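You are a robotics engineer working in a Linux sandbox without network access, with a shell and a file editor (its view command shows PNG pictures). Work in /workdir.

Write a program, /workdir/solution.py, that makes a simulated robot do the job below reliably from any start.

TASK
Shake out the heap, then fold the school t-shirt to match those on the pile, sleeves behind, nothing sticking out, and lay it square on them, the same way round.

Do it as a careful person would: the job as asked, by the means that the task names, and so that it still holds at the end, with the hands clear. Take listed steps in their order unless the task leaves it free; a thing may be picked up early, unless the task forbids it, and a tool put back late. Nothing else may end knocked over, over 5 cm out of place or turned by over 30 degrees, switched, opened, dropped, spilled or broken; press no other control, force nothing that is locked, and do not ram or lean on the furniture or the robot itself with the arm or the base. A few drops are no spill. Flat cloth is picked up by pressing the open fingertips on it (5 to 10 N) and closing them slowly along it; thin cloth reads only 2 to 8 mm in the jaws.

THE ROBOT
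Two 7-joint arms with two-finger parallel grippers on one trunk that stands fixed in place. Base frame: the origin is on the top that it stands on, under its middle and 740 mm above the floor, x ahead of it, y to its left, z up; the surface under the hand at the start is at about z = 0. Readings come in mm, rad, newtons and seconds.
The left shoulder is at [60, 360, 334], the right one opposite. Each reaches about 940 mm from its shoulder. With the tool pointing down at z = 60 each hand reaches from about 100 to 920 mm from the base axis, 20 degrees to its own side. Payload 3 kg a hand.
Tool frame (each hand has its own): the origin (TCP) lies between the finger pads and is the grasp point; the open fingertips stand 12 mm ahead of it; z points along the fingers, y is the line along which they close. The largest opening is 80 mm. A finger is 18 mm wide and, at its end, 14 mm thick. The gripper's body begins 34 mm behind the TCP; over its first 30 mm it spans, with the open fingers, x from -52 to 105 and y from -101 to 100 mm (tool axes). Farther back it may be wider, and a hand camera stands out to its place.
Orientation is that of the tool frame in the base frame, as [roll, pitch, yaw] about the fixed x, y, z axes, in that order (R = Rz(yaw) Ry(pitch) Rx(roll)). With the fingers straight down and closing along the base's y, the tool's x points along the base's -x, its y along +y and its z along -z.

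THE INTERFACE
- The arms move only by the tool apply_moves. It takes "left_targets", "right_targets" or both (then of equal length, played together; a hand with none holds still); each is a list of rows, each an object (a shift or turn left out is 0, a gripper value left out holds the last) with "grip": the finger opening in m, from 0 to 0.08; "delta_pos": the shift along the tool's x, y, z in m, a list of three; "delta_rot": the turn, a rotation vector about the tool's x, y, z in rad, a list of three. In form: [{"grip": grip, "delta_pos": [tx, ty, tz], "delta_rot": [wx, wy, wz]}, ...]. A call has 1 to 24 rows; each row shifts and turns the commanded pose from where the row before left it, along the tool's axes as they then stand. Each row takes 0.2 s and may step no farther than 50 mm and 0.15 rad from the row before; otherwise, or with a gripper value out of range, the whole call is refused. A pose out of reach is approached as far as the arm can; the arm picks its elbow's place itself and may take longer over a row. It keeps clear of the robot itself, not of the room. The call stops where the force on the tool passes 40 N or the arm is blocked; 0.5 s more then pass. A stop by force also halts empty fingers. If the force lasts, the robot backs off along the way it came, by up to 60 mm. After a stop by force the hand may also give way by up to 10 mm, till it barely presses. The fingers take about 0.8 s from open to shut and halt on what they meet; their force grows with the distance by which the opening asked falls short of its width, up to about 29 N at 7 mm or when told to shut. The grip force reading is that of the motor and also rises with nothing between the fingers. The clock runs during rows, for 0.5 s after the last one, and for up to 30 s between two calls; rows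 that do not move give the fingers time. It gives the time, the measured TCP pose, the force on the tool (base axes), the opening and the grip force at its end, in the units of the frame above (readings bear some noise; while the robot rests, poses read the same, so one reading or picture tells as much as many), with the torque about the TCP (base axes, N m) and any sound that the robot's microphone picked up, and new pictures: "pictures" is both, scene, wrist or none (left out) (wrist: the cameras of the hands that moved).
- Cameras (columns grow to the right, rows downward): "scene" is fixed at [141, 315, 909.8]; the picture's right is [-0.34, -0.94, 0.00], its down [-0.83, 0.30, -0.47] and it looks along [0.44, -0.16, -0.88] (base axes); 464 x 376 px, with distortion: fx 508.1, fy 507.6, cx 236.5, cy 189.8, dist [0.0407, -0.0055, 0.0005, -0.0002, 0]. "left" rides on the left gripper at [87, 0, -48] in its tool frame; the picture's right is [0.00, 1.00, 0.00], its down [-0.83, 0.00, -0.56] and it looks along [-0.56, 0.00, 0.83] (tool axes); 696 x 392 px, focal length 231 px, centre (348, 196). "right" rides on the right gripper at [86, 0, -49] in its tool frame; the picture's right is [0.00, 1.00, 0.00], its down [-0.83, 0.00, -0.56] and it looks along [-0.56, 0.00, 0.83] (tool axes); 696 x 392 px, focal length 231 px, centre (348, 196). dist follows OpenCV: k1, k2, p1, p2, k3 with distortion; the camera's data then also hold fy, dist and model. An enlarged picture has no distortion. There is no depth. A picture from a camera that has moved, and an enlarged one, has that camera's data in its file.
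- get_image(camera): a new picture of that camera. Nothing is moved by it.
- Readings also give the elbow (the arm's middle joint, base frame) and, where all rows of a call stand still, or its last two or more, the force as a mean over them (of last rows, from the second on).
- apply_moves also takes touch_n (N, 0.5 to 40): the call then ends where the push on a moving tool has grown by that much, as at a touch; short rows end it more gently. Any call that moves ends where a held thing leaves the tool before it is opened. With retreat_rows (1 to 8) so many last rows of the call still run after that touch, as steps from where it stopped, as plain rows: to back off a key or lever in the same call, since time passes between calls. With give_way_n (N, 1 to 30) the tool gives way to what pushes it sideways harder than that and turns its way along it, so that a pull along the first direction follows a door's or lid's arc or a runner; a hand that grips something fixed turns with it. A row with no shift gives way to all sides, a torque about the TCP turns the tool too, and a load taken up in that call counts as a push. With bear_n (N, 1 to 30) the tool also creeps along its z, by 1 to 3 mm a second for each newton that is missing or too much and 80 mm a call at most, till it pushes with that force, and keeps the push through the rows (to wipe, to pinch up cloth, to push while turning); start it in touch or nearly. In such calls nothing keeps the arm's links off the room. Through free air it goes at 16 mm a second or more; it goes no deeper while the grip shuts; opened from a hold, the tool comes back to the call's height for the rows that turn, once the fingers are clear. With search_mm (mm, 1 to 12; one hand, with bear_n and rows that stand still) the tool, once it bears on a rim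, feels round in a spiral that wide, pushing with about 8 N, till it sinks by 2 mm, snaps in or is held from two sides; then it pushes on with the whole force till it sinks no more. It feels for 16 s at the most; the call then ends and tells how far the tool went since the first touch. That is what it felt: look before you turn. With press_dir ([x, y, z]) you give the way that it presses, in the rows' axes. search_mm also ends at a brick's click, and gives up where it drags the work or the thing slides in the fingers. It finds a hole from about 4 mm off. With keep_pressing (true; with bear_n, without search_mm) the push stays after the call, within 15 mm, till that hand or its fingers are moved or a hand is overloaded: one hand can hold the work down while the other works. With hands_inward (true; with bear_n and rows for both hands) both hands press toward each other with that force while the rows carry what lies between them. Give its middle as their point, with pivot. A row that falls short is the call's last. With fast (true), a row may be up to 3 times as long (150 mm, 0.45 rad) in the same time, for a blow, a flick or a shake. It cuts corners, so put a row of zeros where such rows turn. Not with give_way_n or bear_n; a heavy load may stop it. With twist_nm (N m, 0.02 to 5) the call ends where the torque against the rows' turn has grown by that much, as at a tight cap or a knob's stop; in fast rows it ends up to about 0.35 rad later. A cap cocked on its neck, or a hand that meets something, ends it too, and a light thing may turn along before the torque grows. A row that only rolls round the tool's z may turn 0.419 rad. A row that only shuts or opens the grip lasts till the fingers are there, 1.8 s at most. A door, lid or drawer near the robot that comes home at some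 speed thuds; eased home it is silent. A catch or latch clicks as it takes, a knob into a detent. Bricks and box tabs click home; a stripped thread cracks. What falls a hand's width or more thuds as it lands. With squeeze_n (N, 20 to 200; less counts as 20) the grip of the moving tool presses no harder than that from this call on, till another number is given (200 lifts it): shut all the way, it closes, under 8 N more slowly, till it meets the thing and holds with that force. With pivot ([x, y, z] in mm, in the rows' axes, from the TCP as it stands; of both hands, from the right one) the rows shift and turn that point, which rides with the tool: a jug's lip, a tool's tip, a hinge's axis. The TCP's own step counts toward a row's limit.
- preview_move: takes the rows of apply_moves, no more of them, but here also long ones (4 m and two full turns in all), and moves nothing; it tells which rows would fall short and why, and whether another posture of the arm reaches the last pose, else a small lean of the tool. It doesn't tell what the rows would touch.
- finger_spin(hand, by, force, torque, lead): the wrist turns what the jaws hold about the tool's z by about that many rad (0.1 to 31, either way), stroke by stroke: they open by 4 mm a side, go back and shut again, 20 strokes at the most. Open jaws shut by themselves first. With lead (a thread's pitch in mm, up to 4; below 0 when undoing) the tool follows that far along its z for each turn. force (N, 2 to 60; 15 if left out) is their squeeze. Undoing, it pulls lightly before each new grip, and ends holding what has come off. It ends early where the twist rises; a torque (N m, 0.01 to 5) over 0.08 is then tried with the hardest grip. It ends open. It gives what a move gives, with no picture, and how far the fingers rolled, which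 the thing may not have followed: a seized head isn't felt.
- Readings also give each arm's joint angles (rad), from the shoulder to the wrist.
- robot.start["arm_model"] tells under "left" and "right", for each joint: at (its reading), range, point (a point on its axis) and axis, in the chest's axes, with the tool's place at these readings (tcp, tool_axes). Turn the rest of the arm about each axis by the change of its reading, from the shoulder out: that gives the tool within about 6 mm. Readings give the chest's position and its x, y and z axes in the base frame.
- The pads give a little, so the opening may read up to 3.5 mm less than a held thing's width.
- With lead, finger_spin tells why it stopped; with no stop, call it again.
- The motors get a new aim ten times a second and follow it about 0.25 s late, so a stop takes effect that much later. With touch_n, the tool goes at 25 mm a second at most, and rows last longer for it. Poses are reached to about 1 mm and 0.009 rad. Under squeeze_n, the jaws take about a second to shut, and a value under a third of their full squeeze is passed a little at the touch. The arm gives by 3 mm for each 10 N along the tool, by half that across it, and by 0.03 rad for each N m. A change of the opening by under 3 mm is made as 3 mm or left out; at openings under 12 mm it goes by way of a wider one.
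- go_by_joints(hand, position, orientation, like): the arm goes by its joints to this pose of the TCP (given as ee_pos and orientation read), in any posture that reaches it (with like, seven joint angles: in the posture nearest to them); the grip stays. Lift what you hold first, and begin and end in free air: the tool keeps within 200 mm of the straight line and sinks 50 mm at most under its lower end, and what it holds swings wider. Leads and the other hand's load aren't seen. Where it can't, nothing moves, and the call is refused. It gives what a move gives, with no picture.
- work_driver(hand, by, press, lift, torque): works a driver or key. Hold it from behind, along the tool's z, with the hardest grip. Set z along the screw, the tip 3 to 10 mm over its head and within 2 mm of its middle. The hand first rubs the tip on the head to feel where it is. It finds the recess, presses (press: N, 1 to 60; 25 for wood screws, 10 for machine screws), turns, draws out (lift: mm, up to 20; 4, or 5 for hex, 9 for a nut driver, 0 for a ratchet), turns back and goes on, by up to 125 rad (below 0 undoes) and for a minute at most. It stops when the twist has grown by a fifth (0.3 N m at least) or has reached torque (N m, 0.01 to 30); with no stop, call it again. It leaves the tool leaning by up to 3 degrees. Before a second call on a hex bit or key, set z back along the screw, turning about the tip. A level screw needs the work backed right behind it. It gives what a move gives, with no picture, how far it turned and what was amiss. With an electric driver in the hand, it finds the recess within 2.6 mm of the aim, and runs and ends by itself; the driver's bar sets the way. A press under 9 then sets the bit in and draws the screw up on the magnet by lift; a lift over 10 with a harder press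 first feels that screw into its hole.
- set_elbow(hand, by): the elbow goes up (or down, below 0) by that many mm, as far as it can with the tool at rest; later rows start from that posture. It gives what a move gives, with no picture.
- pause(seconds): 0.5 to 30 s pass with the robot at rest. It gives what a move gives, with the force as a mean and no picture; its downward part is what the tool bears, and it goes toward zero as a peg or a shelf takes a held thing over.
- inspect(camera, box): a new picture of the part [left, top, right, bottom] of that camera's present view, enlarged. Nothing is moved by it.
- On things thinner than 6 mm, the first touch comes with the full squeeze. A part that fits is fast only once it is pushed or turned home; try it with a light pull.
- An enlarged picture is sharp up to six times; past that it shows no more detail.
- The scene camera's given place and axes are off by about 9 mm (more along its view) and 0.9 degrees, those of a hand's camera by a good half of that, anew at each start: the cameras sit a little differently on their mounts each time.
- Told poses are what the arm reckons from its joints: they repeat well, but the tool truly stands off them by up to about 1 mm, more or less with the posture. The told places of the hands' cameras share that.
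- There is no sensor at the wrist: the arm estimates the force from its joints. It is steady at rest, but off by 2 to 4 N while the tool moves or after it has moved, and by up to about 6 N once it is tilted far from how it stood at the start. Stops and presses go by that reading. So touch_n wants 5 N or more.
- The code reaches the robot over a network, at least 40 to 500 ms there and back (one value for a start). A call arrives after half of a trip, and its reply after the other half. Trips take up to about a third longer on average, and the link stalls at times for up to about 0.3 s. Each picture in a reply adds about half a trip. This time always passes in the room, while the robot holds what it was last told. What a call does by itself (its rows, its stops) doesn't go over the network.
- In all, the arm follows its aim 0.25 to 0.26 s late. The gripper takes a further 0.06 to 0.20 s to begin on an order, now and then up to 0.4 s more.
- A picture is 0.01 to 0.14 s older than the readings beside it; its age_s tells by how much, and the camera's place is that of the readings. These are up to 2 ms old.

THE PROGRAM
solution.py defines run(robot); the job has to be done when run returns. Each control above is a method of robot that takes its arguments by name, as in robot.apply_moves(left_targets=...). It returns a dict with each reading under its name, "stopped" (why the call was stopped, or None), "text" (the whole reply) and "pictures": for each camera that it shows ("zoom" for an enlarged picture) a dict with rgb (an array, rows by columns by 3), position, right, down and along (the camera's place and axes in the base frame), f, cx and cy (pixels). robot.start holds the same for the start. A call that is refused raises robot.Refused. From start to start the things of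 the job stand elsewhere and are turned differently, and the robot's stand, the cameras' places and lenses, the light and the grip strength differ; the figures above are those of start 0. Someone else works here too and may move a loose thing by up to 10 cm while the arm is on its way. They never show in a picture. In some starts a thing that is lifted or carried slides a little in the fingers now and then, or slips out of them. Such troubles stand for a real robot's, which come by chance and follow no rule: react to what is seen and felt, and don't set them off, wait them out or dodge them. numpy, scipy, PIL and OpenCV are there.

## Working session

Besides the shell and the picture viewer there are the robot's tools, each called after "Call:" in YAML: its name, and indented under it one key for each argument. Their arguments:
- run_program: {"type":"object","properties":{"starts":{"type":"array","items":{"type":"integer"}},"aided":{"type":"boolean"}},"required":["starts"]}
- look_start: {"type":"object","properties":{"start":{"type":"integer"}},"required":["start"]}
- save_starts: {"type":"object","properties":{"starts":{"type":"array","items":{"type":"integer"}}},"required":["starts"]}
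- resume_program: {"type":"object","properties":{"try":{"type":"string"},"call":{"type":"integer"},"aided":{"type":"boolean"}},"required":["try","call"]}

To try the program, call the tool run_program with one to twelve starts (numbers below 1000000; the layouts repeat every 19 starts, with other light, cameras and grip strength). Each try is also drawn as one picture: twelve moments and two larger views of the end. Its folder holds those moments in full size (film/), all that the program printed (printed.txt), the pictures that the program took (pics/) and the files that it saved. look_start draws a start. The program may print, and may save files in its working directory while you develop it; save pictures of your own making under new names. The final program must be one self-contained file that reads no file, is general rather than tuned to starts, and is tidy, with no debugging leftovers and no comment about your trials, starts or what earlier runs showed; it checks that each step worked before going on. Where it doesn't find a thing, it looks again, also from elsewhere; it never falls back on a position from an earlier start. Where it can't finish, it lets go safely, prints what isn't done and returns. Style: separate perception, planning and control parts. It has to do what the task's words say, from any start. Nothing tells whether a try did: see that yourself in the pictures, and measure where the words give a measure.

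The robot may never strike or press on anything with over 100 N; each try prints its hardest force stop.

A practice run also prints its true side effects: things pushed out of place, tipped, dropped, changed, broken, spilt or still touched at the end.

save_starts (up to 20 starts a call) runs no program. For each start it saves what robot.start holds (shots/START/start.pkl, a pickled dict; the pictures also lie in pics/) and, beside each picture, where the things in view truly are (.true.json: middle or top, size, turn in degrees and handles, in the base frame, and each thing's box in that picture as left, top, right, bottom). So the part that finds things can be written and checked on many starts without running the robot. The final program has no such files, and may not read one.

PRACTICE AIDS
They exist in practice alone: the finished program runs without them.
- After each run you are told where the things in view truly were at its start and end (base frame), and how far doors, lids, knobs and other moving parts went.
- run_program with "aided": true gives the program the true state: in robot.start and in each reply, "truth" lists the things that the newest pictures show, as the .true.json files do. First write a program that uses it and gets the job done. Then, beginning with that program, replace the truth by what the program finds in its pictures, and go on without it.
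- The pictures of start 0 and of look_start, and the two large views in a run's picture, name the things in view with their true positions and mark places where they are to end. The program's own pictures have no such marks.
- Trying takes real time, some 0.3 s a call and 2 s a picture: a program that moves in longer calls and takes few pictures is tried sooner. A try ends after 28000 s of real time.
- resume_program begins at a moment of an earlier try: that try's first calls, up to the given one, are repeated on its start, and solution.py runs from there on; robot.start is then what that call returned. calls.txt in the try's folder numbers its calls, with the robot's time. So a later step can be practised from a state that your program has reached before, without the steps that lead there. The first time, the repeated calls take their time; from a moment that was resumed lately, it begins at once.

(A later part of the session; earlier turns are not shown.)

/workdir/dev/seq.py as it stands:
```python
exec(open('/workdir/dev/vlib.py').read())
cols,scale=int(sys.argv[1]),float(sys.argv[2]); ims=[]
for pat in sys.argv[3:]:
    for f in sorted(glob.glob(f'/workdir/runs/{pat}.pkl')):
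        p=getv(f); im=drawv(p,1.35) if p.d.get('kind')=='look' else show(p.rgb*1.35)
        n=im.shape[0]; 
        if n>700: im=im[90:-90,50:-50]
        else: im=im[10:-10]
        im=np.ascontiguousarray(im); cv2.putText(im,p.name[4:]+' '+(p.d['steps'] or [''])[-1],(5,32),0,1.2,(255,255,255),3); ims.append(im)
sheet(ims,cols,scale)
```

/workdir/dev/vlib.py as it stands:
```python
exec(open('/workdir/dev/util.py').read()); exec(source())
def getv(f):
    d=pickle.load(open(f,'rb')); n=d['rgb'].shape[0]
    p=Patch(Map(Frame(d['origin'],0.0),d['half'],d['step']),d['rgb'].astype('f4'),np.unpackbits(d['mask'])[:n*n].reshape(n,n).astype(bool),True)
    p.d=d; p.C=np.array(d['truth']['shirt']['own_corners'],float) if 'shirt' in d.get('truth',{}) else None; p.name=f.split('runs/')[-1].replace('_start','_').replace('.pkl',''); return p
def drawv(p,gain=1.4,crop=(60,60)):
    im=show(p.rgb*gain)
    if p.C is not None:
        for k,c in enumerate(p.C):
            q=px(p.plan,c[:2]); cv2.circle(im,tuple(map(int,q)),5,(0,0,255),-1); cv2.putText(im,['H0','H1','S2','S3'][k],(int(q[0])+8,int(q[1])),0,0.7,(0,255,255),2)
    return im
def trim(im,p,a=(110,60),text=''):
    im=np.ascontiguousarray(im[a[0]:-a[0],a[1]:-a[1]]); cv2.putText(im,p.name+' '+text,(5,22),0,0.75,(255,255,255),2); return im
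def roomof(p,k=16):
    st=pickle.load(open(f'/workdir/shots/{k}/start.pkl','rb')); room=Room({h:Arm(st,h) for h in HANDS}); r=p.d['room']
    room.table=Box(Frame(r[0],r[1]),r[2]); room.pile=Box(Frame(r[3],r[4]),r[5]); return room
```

View /workdir/tmp/m1.png

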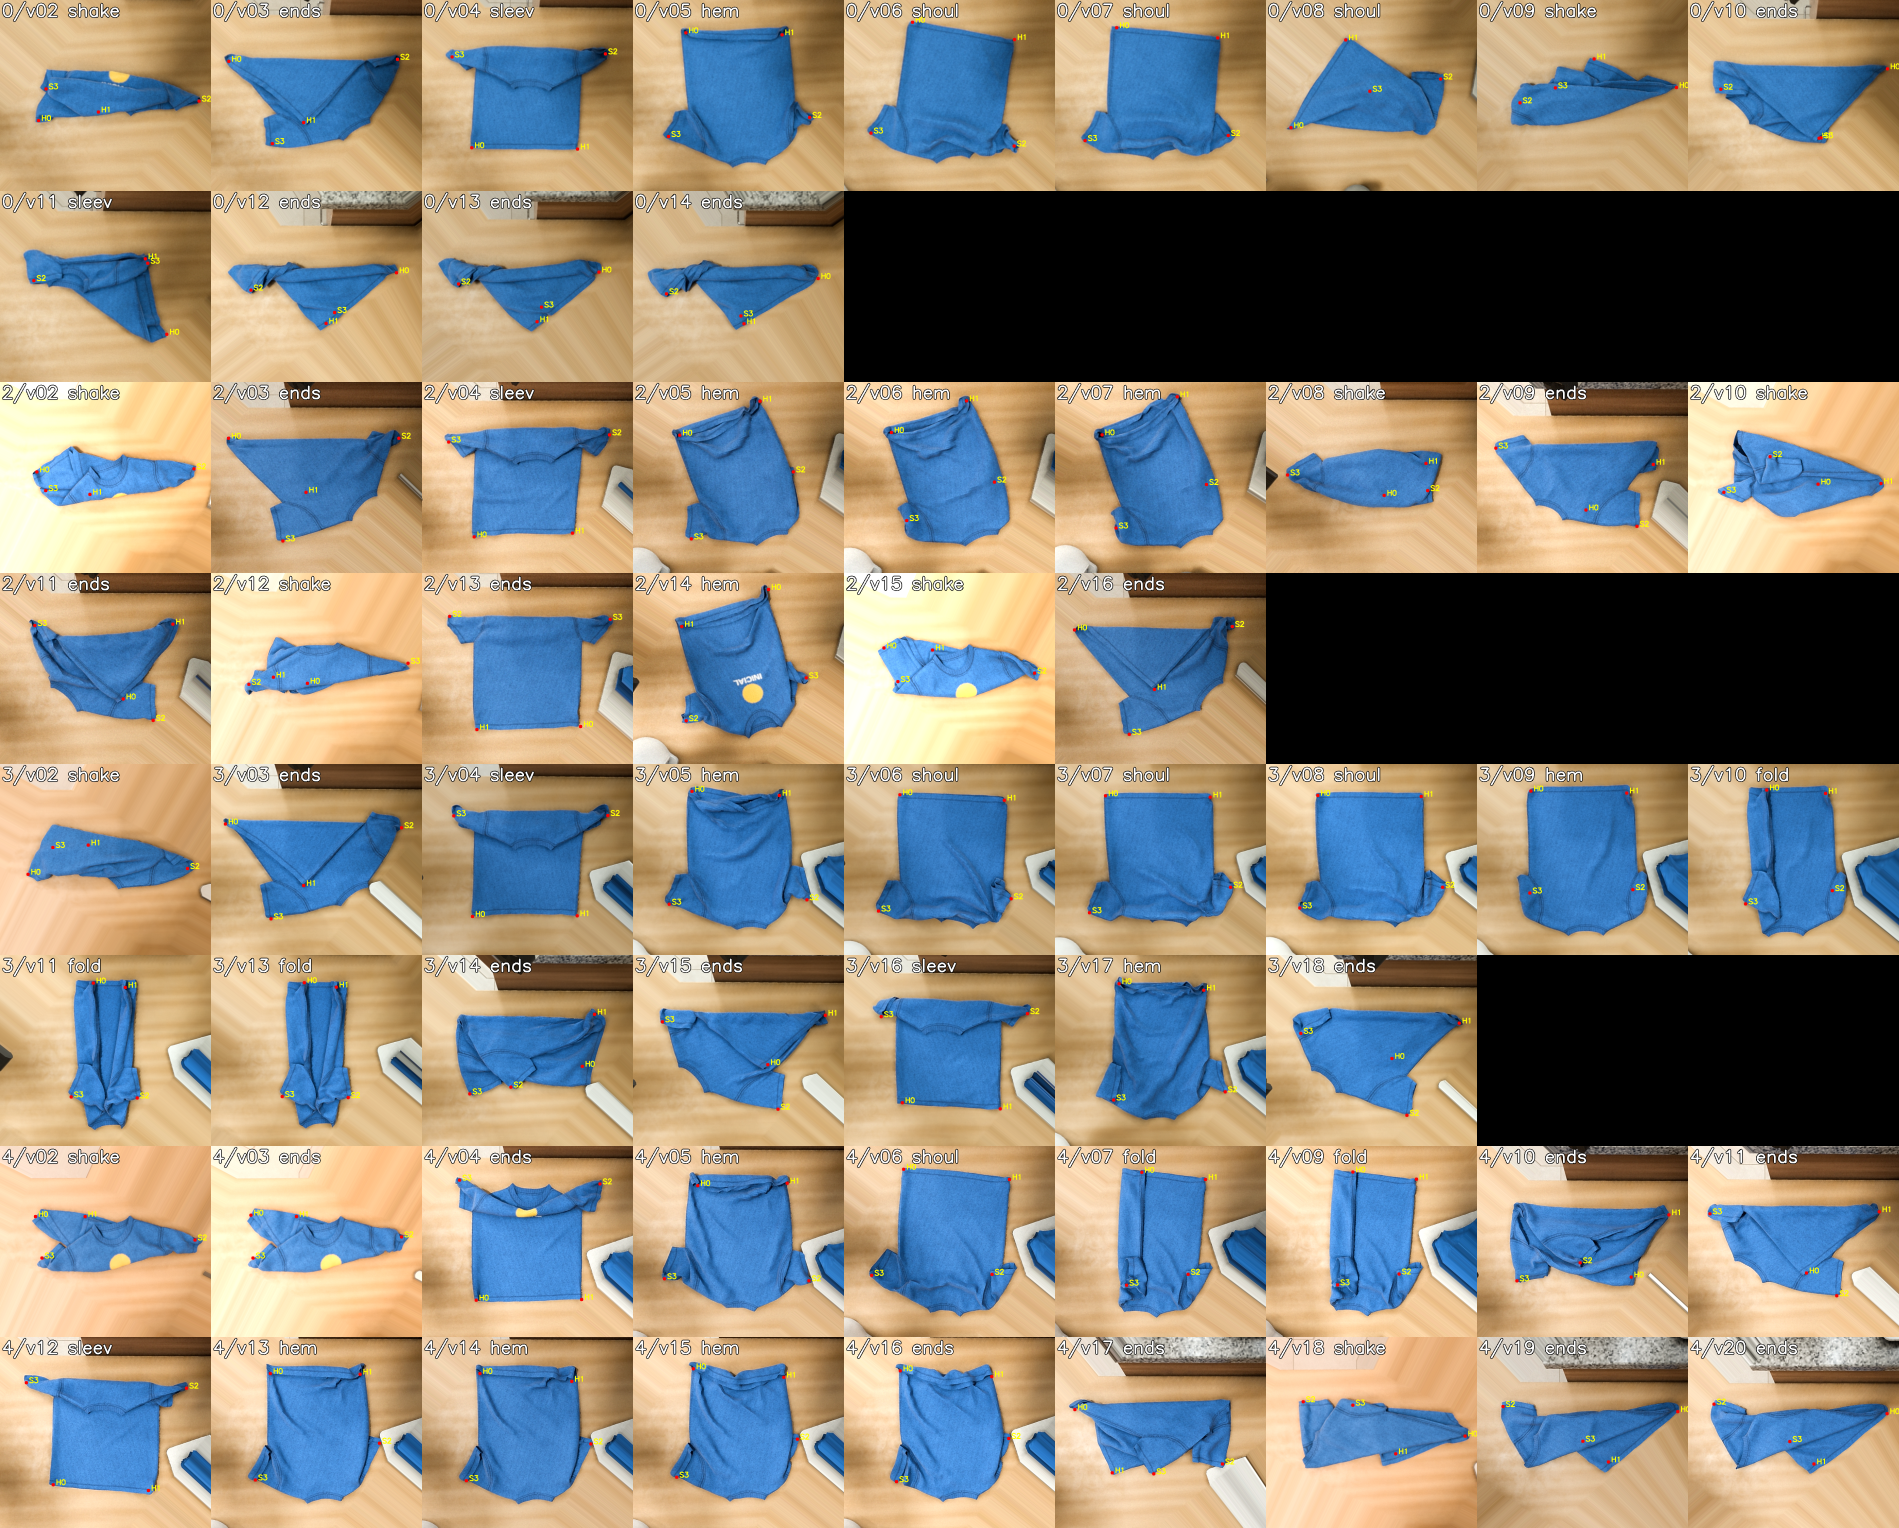

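View /workdir/tmp/m2.png

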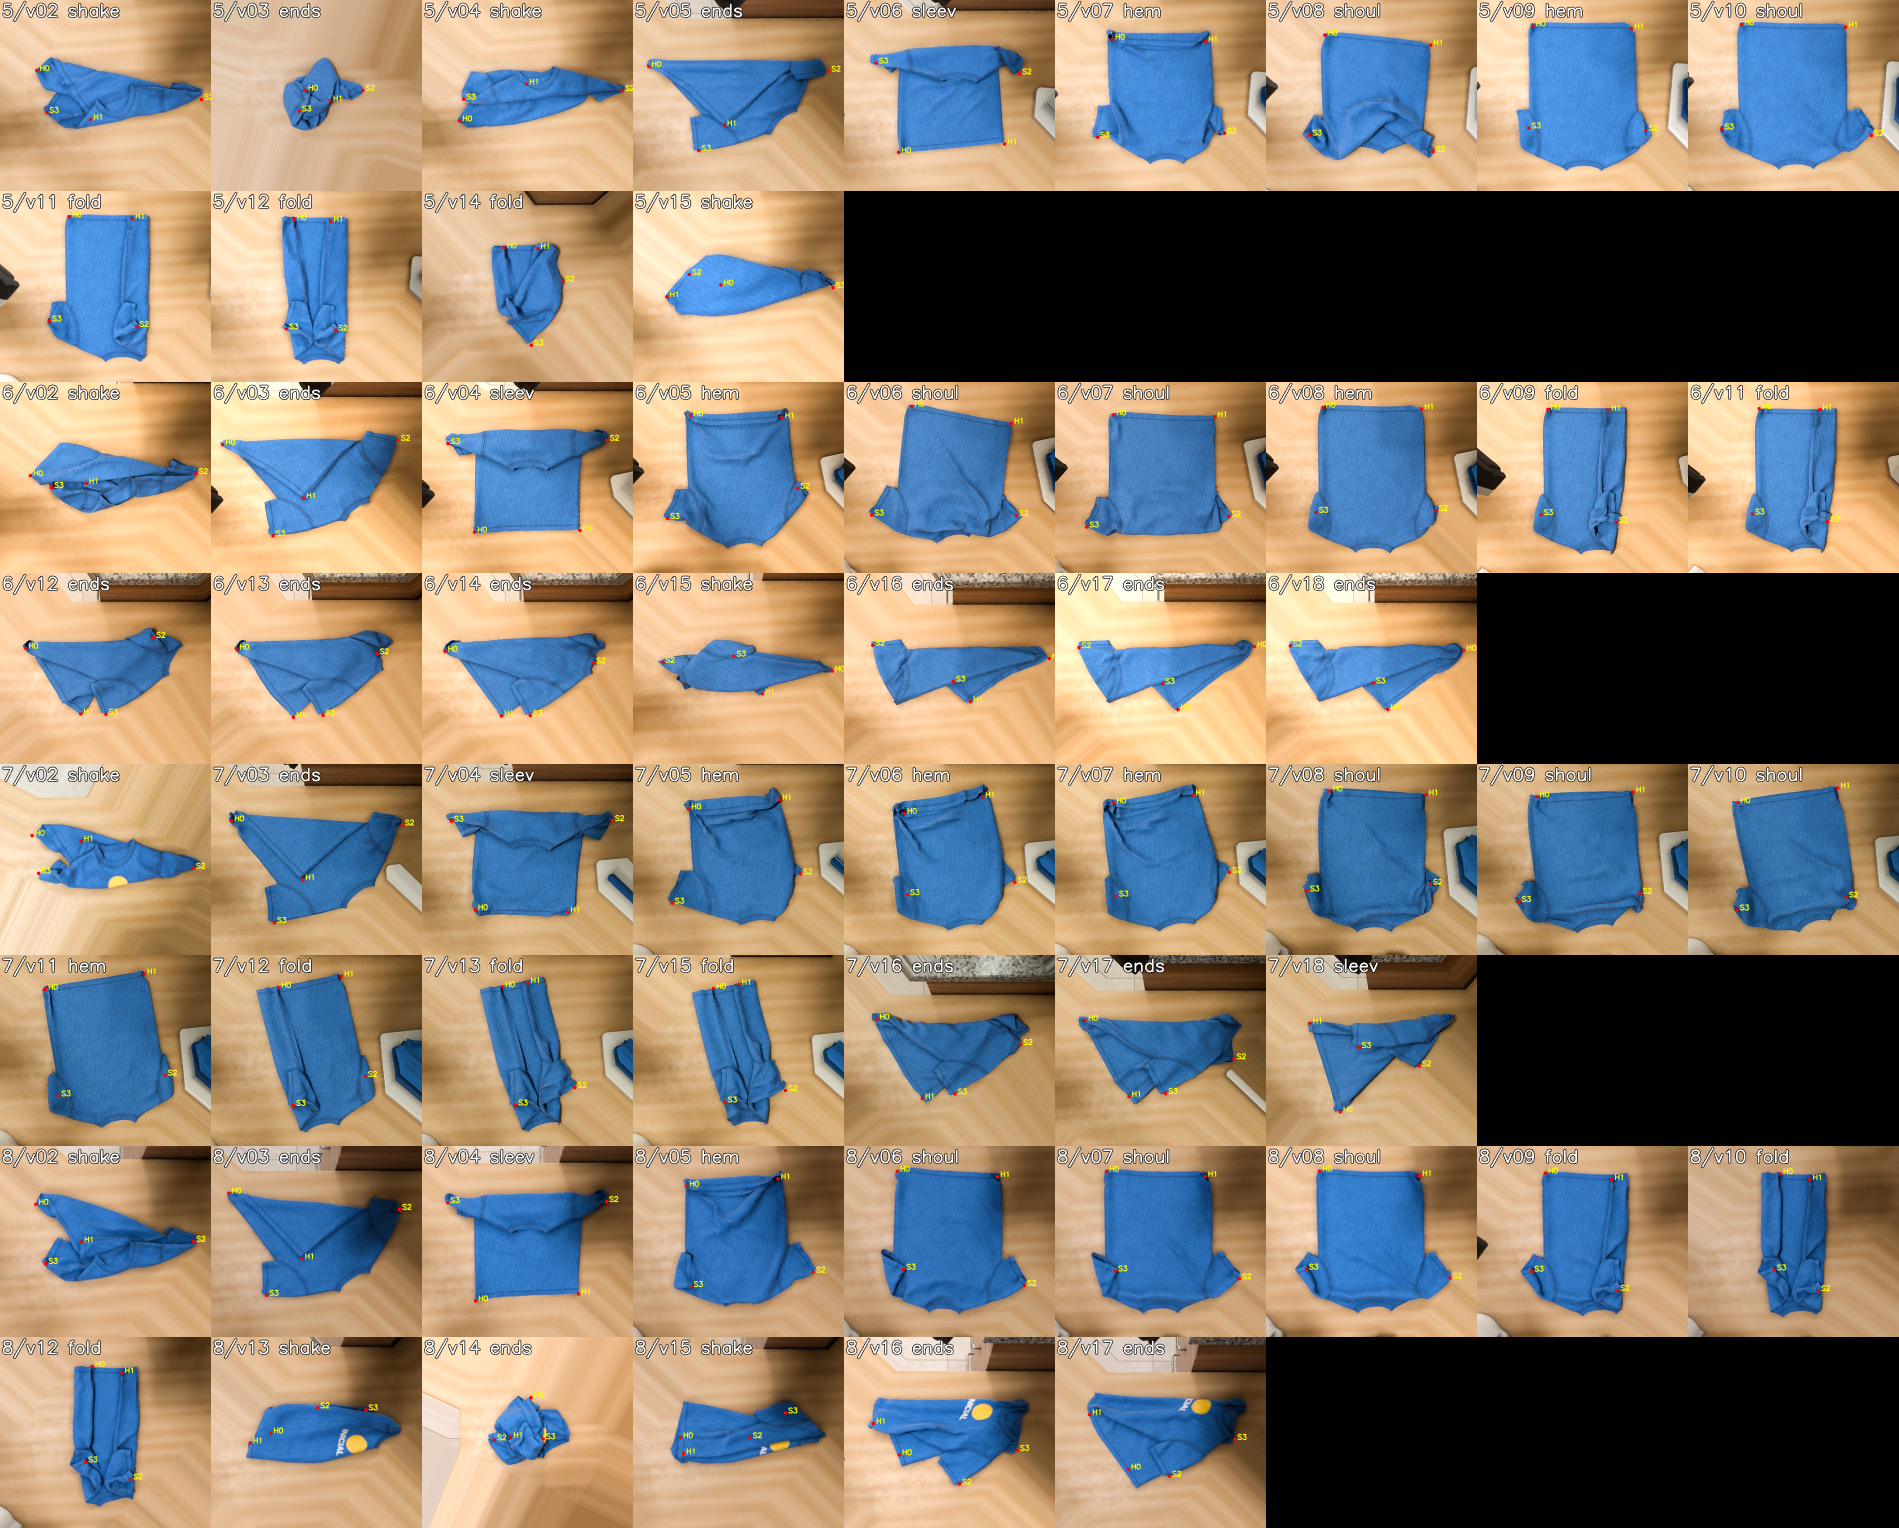

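View /workdir/tmp/m3.png

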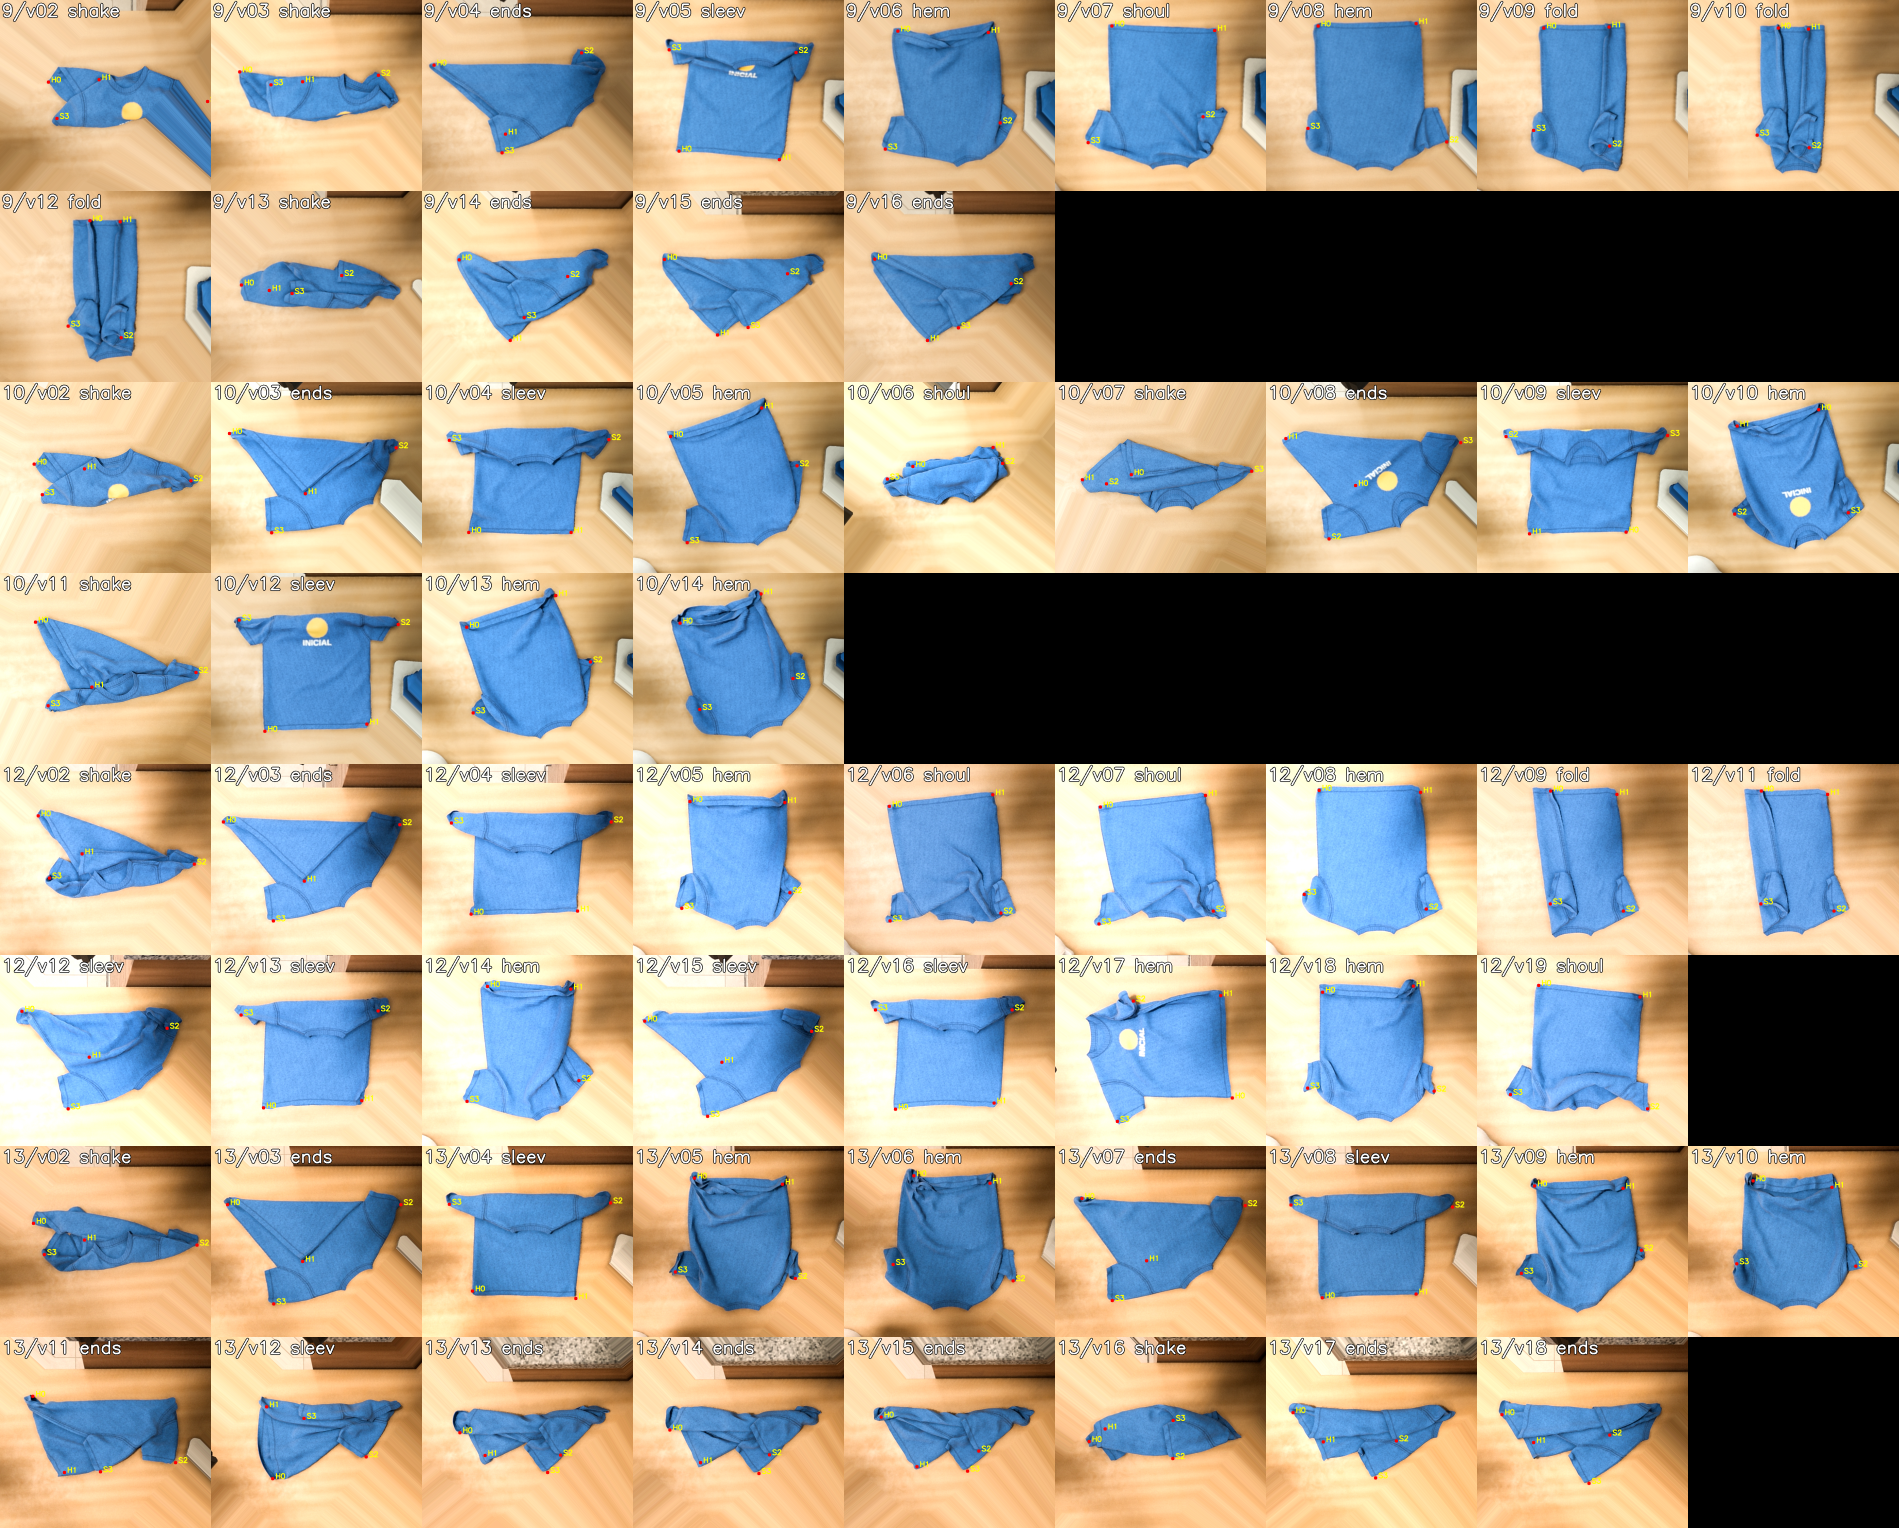

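```bash
cd /workdir; python3 dev/seq.py 6 0.48 '039_start5/v1[0-2]' '039_start8/v08' '039_start8/v09' '039_start8/v10' '039_start9/v08' '039_start9/v09' '039_start9/v10' '039_start3/v09' '039_start3/v1[01]' '039_start7/v1[1-3]' '039_start6/v0[89]' '039_start12/v09'; grep -hE "LINE|find_strip" runs/039_start{3,4,5,6,7,8,9,12}/log.txt | cut -c1-230; for k in 5 7 8 9; do echo == $k; grep -A12 find_strip runs/039_start$k/log.txt | cut -c1-250 | head -14; done
```

```text
   LINE 1 [88.6 85.8] edges [157.7 157.9 157.8 156.9 156.9 157.9 190.2 187.8 186.6 177.6] [148.8 156.7 157.3 158.3 158.5 159.3 182.7 188.2 185.7 176.1]
   LINE -1 [88.6 91.3] edges [157.7 157.9 157.8 156.9 156.9 157.9 190.2 187.8 186.6 177.6] [148.8 156.7 157.3 158.3 158.5 159.3 182.7 188.2 185.7 176.1]
   LINE 1 [88.6 85.8] edges [157.7 157.9 157.8 156.9 156.9 157.9 190.2 187.8 186.6 177.6] [148.8 156.7 157.3 158.3 158.5 159.3 182.7 188.2 185.7 176.1]
   LINE -1 [86.  86.4] edges [ 93.9  97.8  96.7  94.7  92.4  90.6  88.8 104.2 116.8  73.1] [145.6 154.3 155.4 156.5 156.5 157.5 182.9 186.3 184.5 175.1]
   LINE 1 [89.1 89.1] edges [160.4 158.5 159.1 158.7 157.1 154.2 184.9 208.4 227.8 198.5] [158.9 157.6 158.3 158.1 159.1 159.5 158.8 195.2 181.5 163.8]
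   LINE -1 [89.1 89.1] edges [160.4 158.5 159.1 158.7 157.1 154.2 184.9 208.4 227.8 198.5] [158.9 157.6 158.3 158.1 159.1 159.5 158.8 195.2 181.5 163.8]
   LINE 1 [89.1 89.1] edges [160.4 158.5 159.1 158.7 157.1 154.2 184.9 208.4 227.8 198.5] [158.9 157.6 158.3 158.1 159.1 159.5 158.8 195.2 181.5 163.8]
   LINE 1 [88.3 80. ] edges [160.2 160.1 159.7 158.8 157.7 157.2 181.8 203.3 210.1 190.5] [157.8 158.  159.1 160.2 161.3 161.4 200.9 227.5 237.1 201.7]
   LINE -1 [88.3 96.7] edges [160.2 160.1 159.7 158.8 157.7 157.2 181.8 203.3 210.1 190.5] [157.8 158.  159.1 160.2 161.3 161.4 200.9 227.5 237.1 201.7]
   LINE -1 [88.3 96.7] edges [160.2 160.1 159.7 158.8 157.7 157.2 181.8 203.3 210.1 190.5] [157.8 158.  159.1 160.2 161.3 161.4 200.9 227.5 237.1 201.7]
   LINE 1 [94.7 98.3] edges [159.4 159.3 158.8 158.1 157.9 156.8 186.  203.1 209.7 188.6] [86.5 86.7 87.8 86.9 85.1 84.2 84.3 85.4 84.5 79.2]
   find_strip 0.0s (array([601.6,  20.5]), np.float64(0.03), 183, 430, array([94.5, 95.6, 94.5, 93.8, 91.7, 86.4, 83.1, 92.7, 80.3, 74.2]), array([95.7, 95.5, 95.5, 93.4, 90.3, 88.2, 87.2, 87. , 83.2, 78.8]))
   LINE 1 [87.3 85.3] edges [154.7 156.7 156.8 155.8 155.9 154.9 161.5 176.4 183.1 185.1] [152.5 154.3 155.2 156.2 157.1 158.1 159.  180.2 192.4 166.9]
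   LINE -1 [87.3 89.2] edges [154.7 156.7 156.8 155.8 155.9 154.9 161.5 176.4 183.1 185.1] [152.5 154.3 155.2 156.2 157.1 158.1 159.  180.2 192.4 166.9]
   LINE -1 [87.3 89.2] edges [154.7 156.7 156.8 155.8 155.9 154.9 161.5 176.4 183.1 185.1] [152.5 154.3 155.2 156.2 157.1 158.1 159.  180.2 192.4 166.9]
   LINE 1 [88.5 87.2] edges [154.4 155.9 156.2 155.7 155.4 154.8 173.7 186.6 190.7 189.6] [152.9 155.1 155.8 156.6 156.9 157.1 171.9 176.  178.7 176.4]
   LINE -1 [88.5 89.8] edges [154.4 155.9 156.2 155.7 155.4 154.8 173.7 186.6 190.7 189.6] [152.9 155.1 155.8 156.6 156.9 157.1 171.9 176.  178.7 176.4]
   LINE 1 [88.5 87.2] edges [154.4 155.9 156.2 155.7 155.4 154.8 173.7 186.6 190.7 189.6] [152.9 155.1 155.8 156.6 156.9 157.1 171.9 176.  178.7 176.4]
   LINE -1 [ 74.5 100.7] edges [113.5 110.9 107.6 104.  100.8  97.8  93.   85.4  77.8  68.8] [141.2 144.3 146.6 149.3 151.1 153.2 170.8 175.  179.5 175.4]
   find_strip 0.0s (array([573.5,  80.8]), np.float64(0.24), 191, 430, array([94.8, 95.7, 96.1, 96.5, 96.9, 97.1, 94.6, 90. , 89. , 77.6]), array([ 96.3,  95.2,  95. ,  95.6,  95.4,  89.8,  96.1, 104.7, 104.3,  53.7]))
   LINE 1 [88.7 79.1] edges [158.9 157.8 157.6 156.4 155.3 153.1 186.4 212.2 206.8 181.7] [150.6 155.9 157.4 157.2 157.7 158.  193.6 218.2 236.3 214.3]
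   LINE -1 [88.7 98.3] edges [158.9 157.8 157.6 156.4 155.3 153.1 186.4 212.2 206.8 181.7] [150.6 155.9 157.4 157.2 157.7 158.  193.6 218.2 236.3 214.3]
   LINE -1 [88.7 98.3] edges [158.9 157.8 157.6 156.4 155.3 153.1 186.4 212.2 206.8 181.7] [150.6 155.9 157.4 157.2 157.7 158.  193.6 218.2 236.3 214.3]
   LINE 1 [ 89. 100.] edges [158.4 157.5 156.6 155.2 154.3 152.8 188.1 213.9 205.6 179.5] [95.  91.5 93.7 94.9 92.8 89.6 88.4 82.6 81.1 77.2]
   find_strip 0.0s (array([543.2,  14.9]), np.float64(0.0), 189, 417, array([94.8, 93.8, 93.8, 94.9, 95.9, 94.1, 95.4, 95. , 77.1, 71.1]), array([97.2, 93.2, 95.8, 97.2, 94.2, 93.1, 89.9, 87.1, 84.9, 82. ]))
   LINE 1 [89.2 84. ] edges [160.4 156.5 157.4 157.4 156.5 155.5 171.2 185.3 191.4 183.2] [154.5 155.7 156.3 156.8 157.8 158.3 198.1 210.6 223.9 199.4]
   LINE -1 [89.2 94.3] edges [160.4 156.5 157.4 157.4 156.5 155.5 171.2 185.3 191.4 183.2] [154.5 155.7 156.3 156.8 157.8 158.3 198.1 210.6 223.9 199.4]
   LINE -1 [89.2 94.3] edges [160.4 156.5 157.4 157.4 156.5 155.5 171.2 185.3 191.4 183.2] [154.5 155.7 156.3 156.8 157.8 158.3 198.1 210.6 223.9 199.4]
   LINE 1 [ 90.4 102.5] edges [160.5 156.9 156.9 156.9 156.7 155.8 169.2 185.5 191.7 184.5] [93.  92.3 93.3 92.4 89.5 86.9 85.5 82.5 79.5 75.8]
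   find_strip 0.0s (array([613.5,  -3.7]), np.float64(0.01), 187, 427, array([ 93.6,  92.8,  94. ,  94.2,  93.4,  91.1,  86.6, 109. ,  83.4,  62.3]), array([93.4, 94.2, 95. , 95.8, 93.8, 91.4, 90.4, 88. , 85.7, 81.5]))
   LINE 1 [88.7 84.7] edges [158.6 158.  158.2 158.4 157.8 158.1 165.8 183.5 207.8 191.9] [149.5 154.3 158.7 159.9 160.6 160.3 160.9 177.3 190.4 201.1]
   LINE -1 [88.7 92.7] edges [158.6 158.  158.2 158.4 157.8 158.1 165.8 183.5 207.8 191.9] [149.5 154.3 158.7 159.9 160.6 160.3 160.9 177.3 190.4 201.1]
   LINE 1 [88.7 84.7] edges [158.6 158.  158.2 158.4 157.8 158.1 165.8 183.5 207.8 191.9] [149.5 154.3 158.7 159.9 160.6 160.3 160.9 177.3 190.4 201.1]
== 5
   find_strip 0.0s (array([601.6,  20.5]), np.float64(0.03), 183, 430, array([94.5, 95.6, 94.5, 93.8, 91.7, 86.4, 83.1, 92.7, 80.3, 74.2]), array([95.7, 95.5, 95.5, 93.4, 90.3, 88.2, 87.2, 87. , 83.2, 78.8]))
#164 apply  t=433/1435 l:[194  87 130] F[ 0  0 -2] w43.6 q r:[199 -69 129] F[0 0 2] w44.0 q 
#165 apply  t=434/1438 l:[194  88  24] F[1 1 0] w43.6 q r:[199 -68  25] F[ 1 -1  1] w44.0 q 
#166 apply ['bear_n'] t=437/1457 l:[216  89  15] F[-1  0  5] w1.1 q r:[220 -68  18] F[1 1 6] w2.9 q 
#167 apply  t=441/1496 l:[560  98  30] F[0 0 0] w0.0 q r:[565 -60  32] F[ 0 -1  3] w2.9 q 
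PRINT Looking again: no cloth between the fingers
#168 apply  t=443/1517 l:[560  98  30] F[0 0 0] w0.0 q r:[565 -60  32] F[ 0 -1  3] w2.9 q 
#169 apply  t=445/1532 l:[561  98  30] F[2 0 1] w50.4 q r:[565 -60  32] F[1 0 1] w49.5 q 
#170 apply  t=446/1545 l:[560  98 130] F[ 0  0 -1] w50.4 q r:[565 -60 130] F[0 0 1] w49.5 q 
#171 apply  t=453/1554 l:[351 605 420] F[ 0 -1  0] w80.1 q r:[ 383 -382  441] F[-1  1  1] w79.4 q 
LOOK v13 look_at_pile(45.0,) call 173 t=453 after ['fold'] area 36176
   shirt [[585.0, 76.0, 27.0], [583.0, -23.0, 11.0], [487.0, -96.0, 12.0], [299.0, -4.0, 9.0]] neck [522.0, -82.0, 12.0] open 0.34 top 45.0 c [467.0, -9.0, 13.0] [('top', [342.0, -382.0], None), ('low', [340.0, -383.0], None)]
   PACKET [ 342.6 -380.7] -3.3 [212.4 176.6] excess 4 disc [-13.3   1.2] fill 0.96 []
== 7
   find_strip 0.0s (array([573.5,  80.8]), np.float64(0.24), 191, 430, array([94.8, 95.7, 96.1, 96.5, 96.9, 97.1, 94.6, 90. , 89. , 77.6]), array([ 96.3,  95.2,  95. ,  95.6,  95.4,  89.8,  96.1, 104.7, 104.3,  53.7]))
#171 apply  t=395/1299 l:[159  60 128] F[0 0 0] w43.8 q r:[197 -94 131] F[0 0 1] w44.1 q 
#172 apply  t=396/1302 l:[162  58  24] F[ 1 -1 -1] w43.8 q r:[198 -93  24] F[ 0 -1  2] w44.1 q 
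#173 apply ['bear_n'] t=399/1320 l:[183  63  14] F[0 0 7] w4.6 q r:[219 -88  18] F[ 0 -1  1] w0.0 q 
#174 apply  t=401/1329 r:[219 -88  18] F[ 0 -1  1] w44.1 q 
#175 apply  t=402/1337 r:[219 -88 129] F[ 0  0 -1] w44.1 q 
#176 apply  t=403/1344 r:[206 -91  25] F[ 0 -1  1] w44.1 q 
#177 apply ['bear_n'] t=406/1362 r:[228 -85  13] F[-2 -1  1] w0.0 q stopped in row 9 (right hand): the force on the tool passed its limit at 40 N (the readings are from after the stop); the commanded pose is now the me
PRINT Looking again: no cloth between the fingers
#178 apply  t=406/1367 l:[183  63  15] F[0 0 2] w4.6 q r:[228 -85  12] F[-2 -1  1] w0.0 q 
#179 apply  t=408/1377 l:[183  63  15] F[-1  1  0] w50.2 q r:[228 -85  12] F[-2 -1  1] w49.6 q 
#180 apply  t=409/1384 l:[184  63 130] F[-1 -1 -4] w50.2 q r:[227 -86 130] F[ 0  0 -1] w49.6 q 
#181 apply  t=413/1389 l:[350 604 422] F[ 0 -1 -1] w80.0 q r:[ 356 -308  440] F[ 0 -1  2] w79.5 q 
== 8
   find_strip 0.0s (array([543.2,  14.9]), np.float64(0.0), 189, 417, array([94.8, 93.8, 93.8, 94.9, 95.9, 94.1, 95.4, 95. , 77.1, 71.1]), array([97.2, 93.2, 95.8, 97.2, 94.2, 93.1, 89.9, 87.1, 84.9, 82. ]))
#132 apply  t=316/961 l:[148  93 129] F[-1  0  0] w43.7 q r:[151 -64 129] F[-1  1 -1] w43.7 q 
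#133 apply  t=318/965 l:[151  93  24] F[-1  0  0] w43.7 q r:[150 -64  25] F[2 0 0] w43.7 q 
#134 apply ['bear_n'] t=320/982 l:[173  93  12] F[-2  1  4] w0.0 q r:[172 -63  17] F[-2  1  4] w3.2 q 
#135 apply  t=321/987 l:[172  94  12] F[-2  0 -2] w40.0 q stopped in row 1 (left hand): the force on the tool passed its limit at 40 N (the readings are from after the stop); the commanded pose is now the mea
#136 apply  t=322/991 l:[173  94  12] F[-2  2  9] w22.4 q stopped in row 1 (left hand): the force on the tool passed its limit at 40 N (the readings are from after the stop); the commanded pose is now the mea
PRINT Looking again: stopped in row 1 (left hand): the force on the tool passed its limit at 40 N (the readings are from after the stop); the commanded pose is now the measured one
#137 apply  t=322/996 r:[172 -63  18] F[-1  1  0] w3.2 q 
#138 apply  t=324/1005 l:[173  93  12] F[0 0 1] w49.7 q r:[172 -63  18] F[ 0  2 -1] w50.5 q 
#139 apply  t=326/1013 l:[172  93 130] F[-1  0  0] w49.7 q r:[172 -63 131] F[-1  2  0] w50.5 q[ 0.4 -0.4  1.   2.9  0.6  0.5 -0.8] 
#140 apply  t=327/1013 r:[172 -63 179] F[0 2 1] w50.5 q 
#141 go_by ['hand'] t=329/1015 r:[171 -64 179] F[-3  0  0] w50.5 q 
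#142 apply  t=334/1018 l:[351 605 420] F[-1  0  0] w79.7 q r:[ 340 -506  441] F[ 0  2 -1] w79.9 q 
== 9
   find_strip 0.0s (array([613.5,  -3.7]), np.float64(0.01), 187, 427, array([ 93.6,  92.8,  94. ,  94.2,  93.4,  91.1,  86.6, 109. ,  83.4,  62.3]), array([93.4, 94.2, 95. , 95.8, 93.8, 91.4, 90.4, 88. , 85.7, 81.5]))
#142 apply  t=353/1077 l:[213  72 130] F[-1  1  1] w43.8 q r:[211 -84 130] F[1 1 0] w43.5 q 
#143 apply  t=355/1081 l:[210  72  24] F[-1 -1  0] w43.8 q r:[210 -84  24] F[0 2 0] w43.5 q 
#144 apply ['bear_n'] t=358/1096 l:[231  72  14] F[-2  1  0] w0.0 q r:[231 -84  16] F[0 1 7] w5.1 q 
#145 apply  t=359/1102 l:[231  72  14] F[-2  1  0] w44.2 q 
#146 apply  t=360/1111 l:[230  73 130] F[-1  2 -2] w44.2 q 
#147 apply  t=362/1120 l:[219  72  24] F[-2  0  0] w44.2 q 
#148 apply ['bear_n'] t=365/1136 l:[242  72  13] F[-2  0 -2] w0.0 q stopped in row 9 (left hand): the force on the tool passed its limit at 40 N (the readings are from after the stop); the commanded pose is now the mea
PRINT Looking again: no cloth between the fingers
#149 apply  t=366/1141 l:[242  72  12] F[-2  0 -2] w0.0 q r:[231 -84  17] F[1 2 2] w5.1 q 
#150 apply  t=367/1149 l:[242  72  12] F[-3  0 -2] w49.4 q r:[231 -84  17] F[0 2 1] w50.2 q 
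#151 apply  t=369/1158 l:[241  73 130] F[-1  0 -2] w49.4 q r:[232 -84 129] F[-1  0  1] w50.2 q 
#152 apply  t=373/1161 l:[351 606 418] F[-2  1 -1] w79.5 q r:[ 376 -366  441] F[ 0  0 -2] w80.0 q 
```

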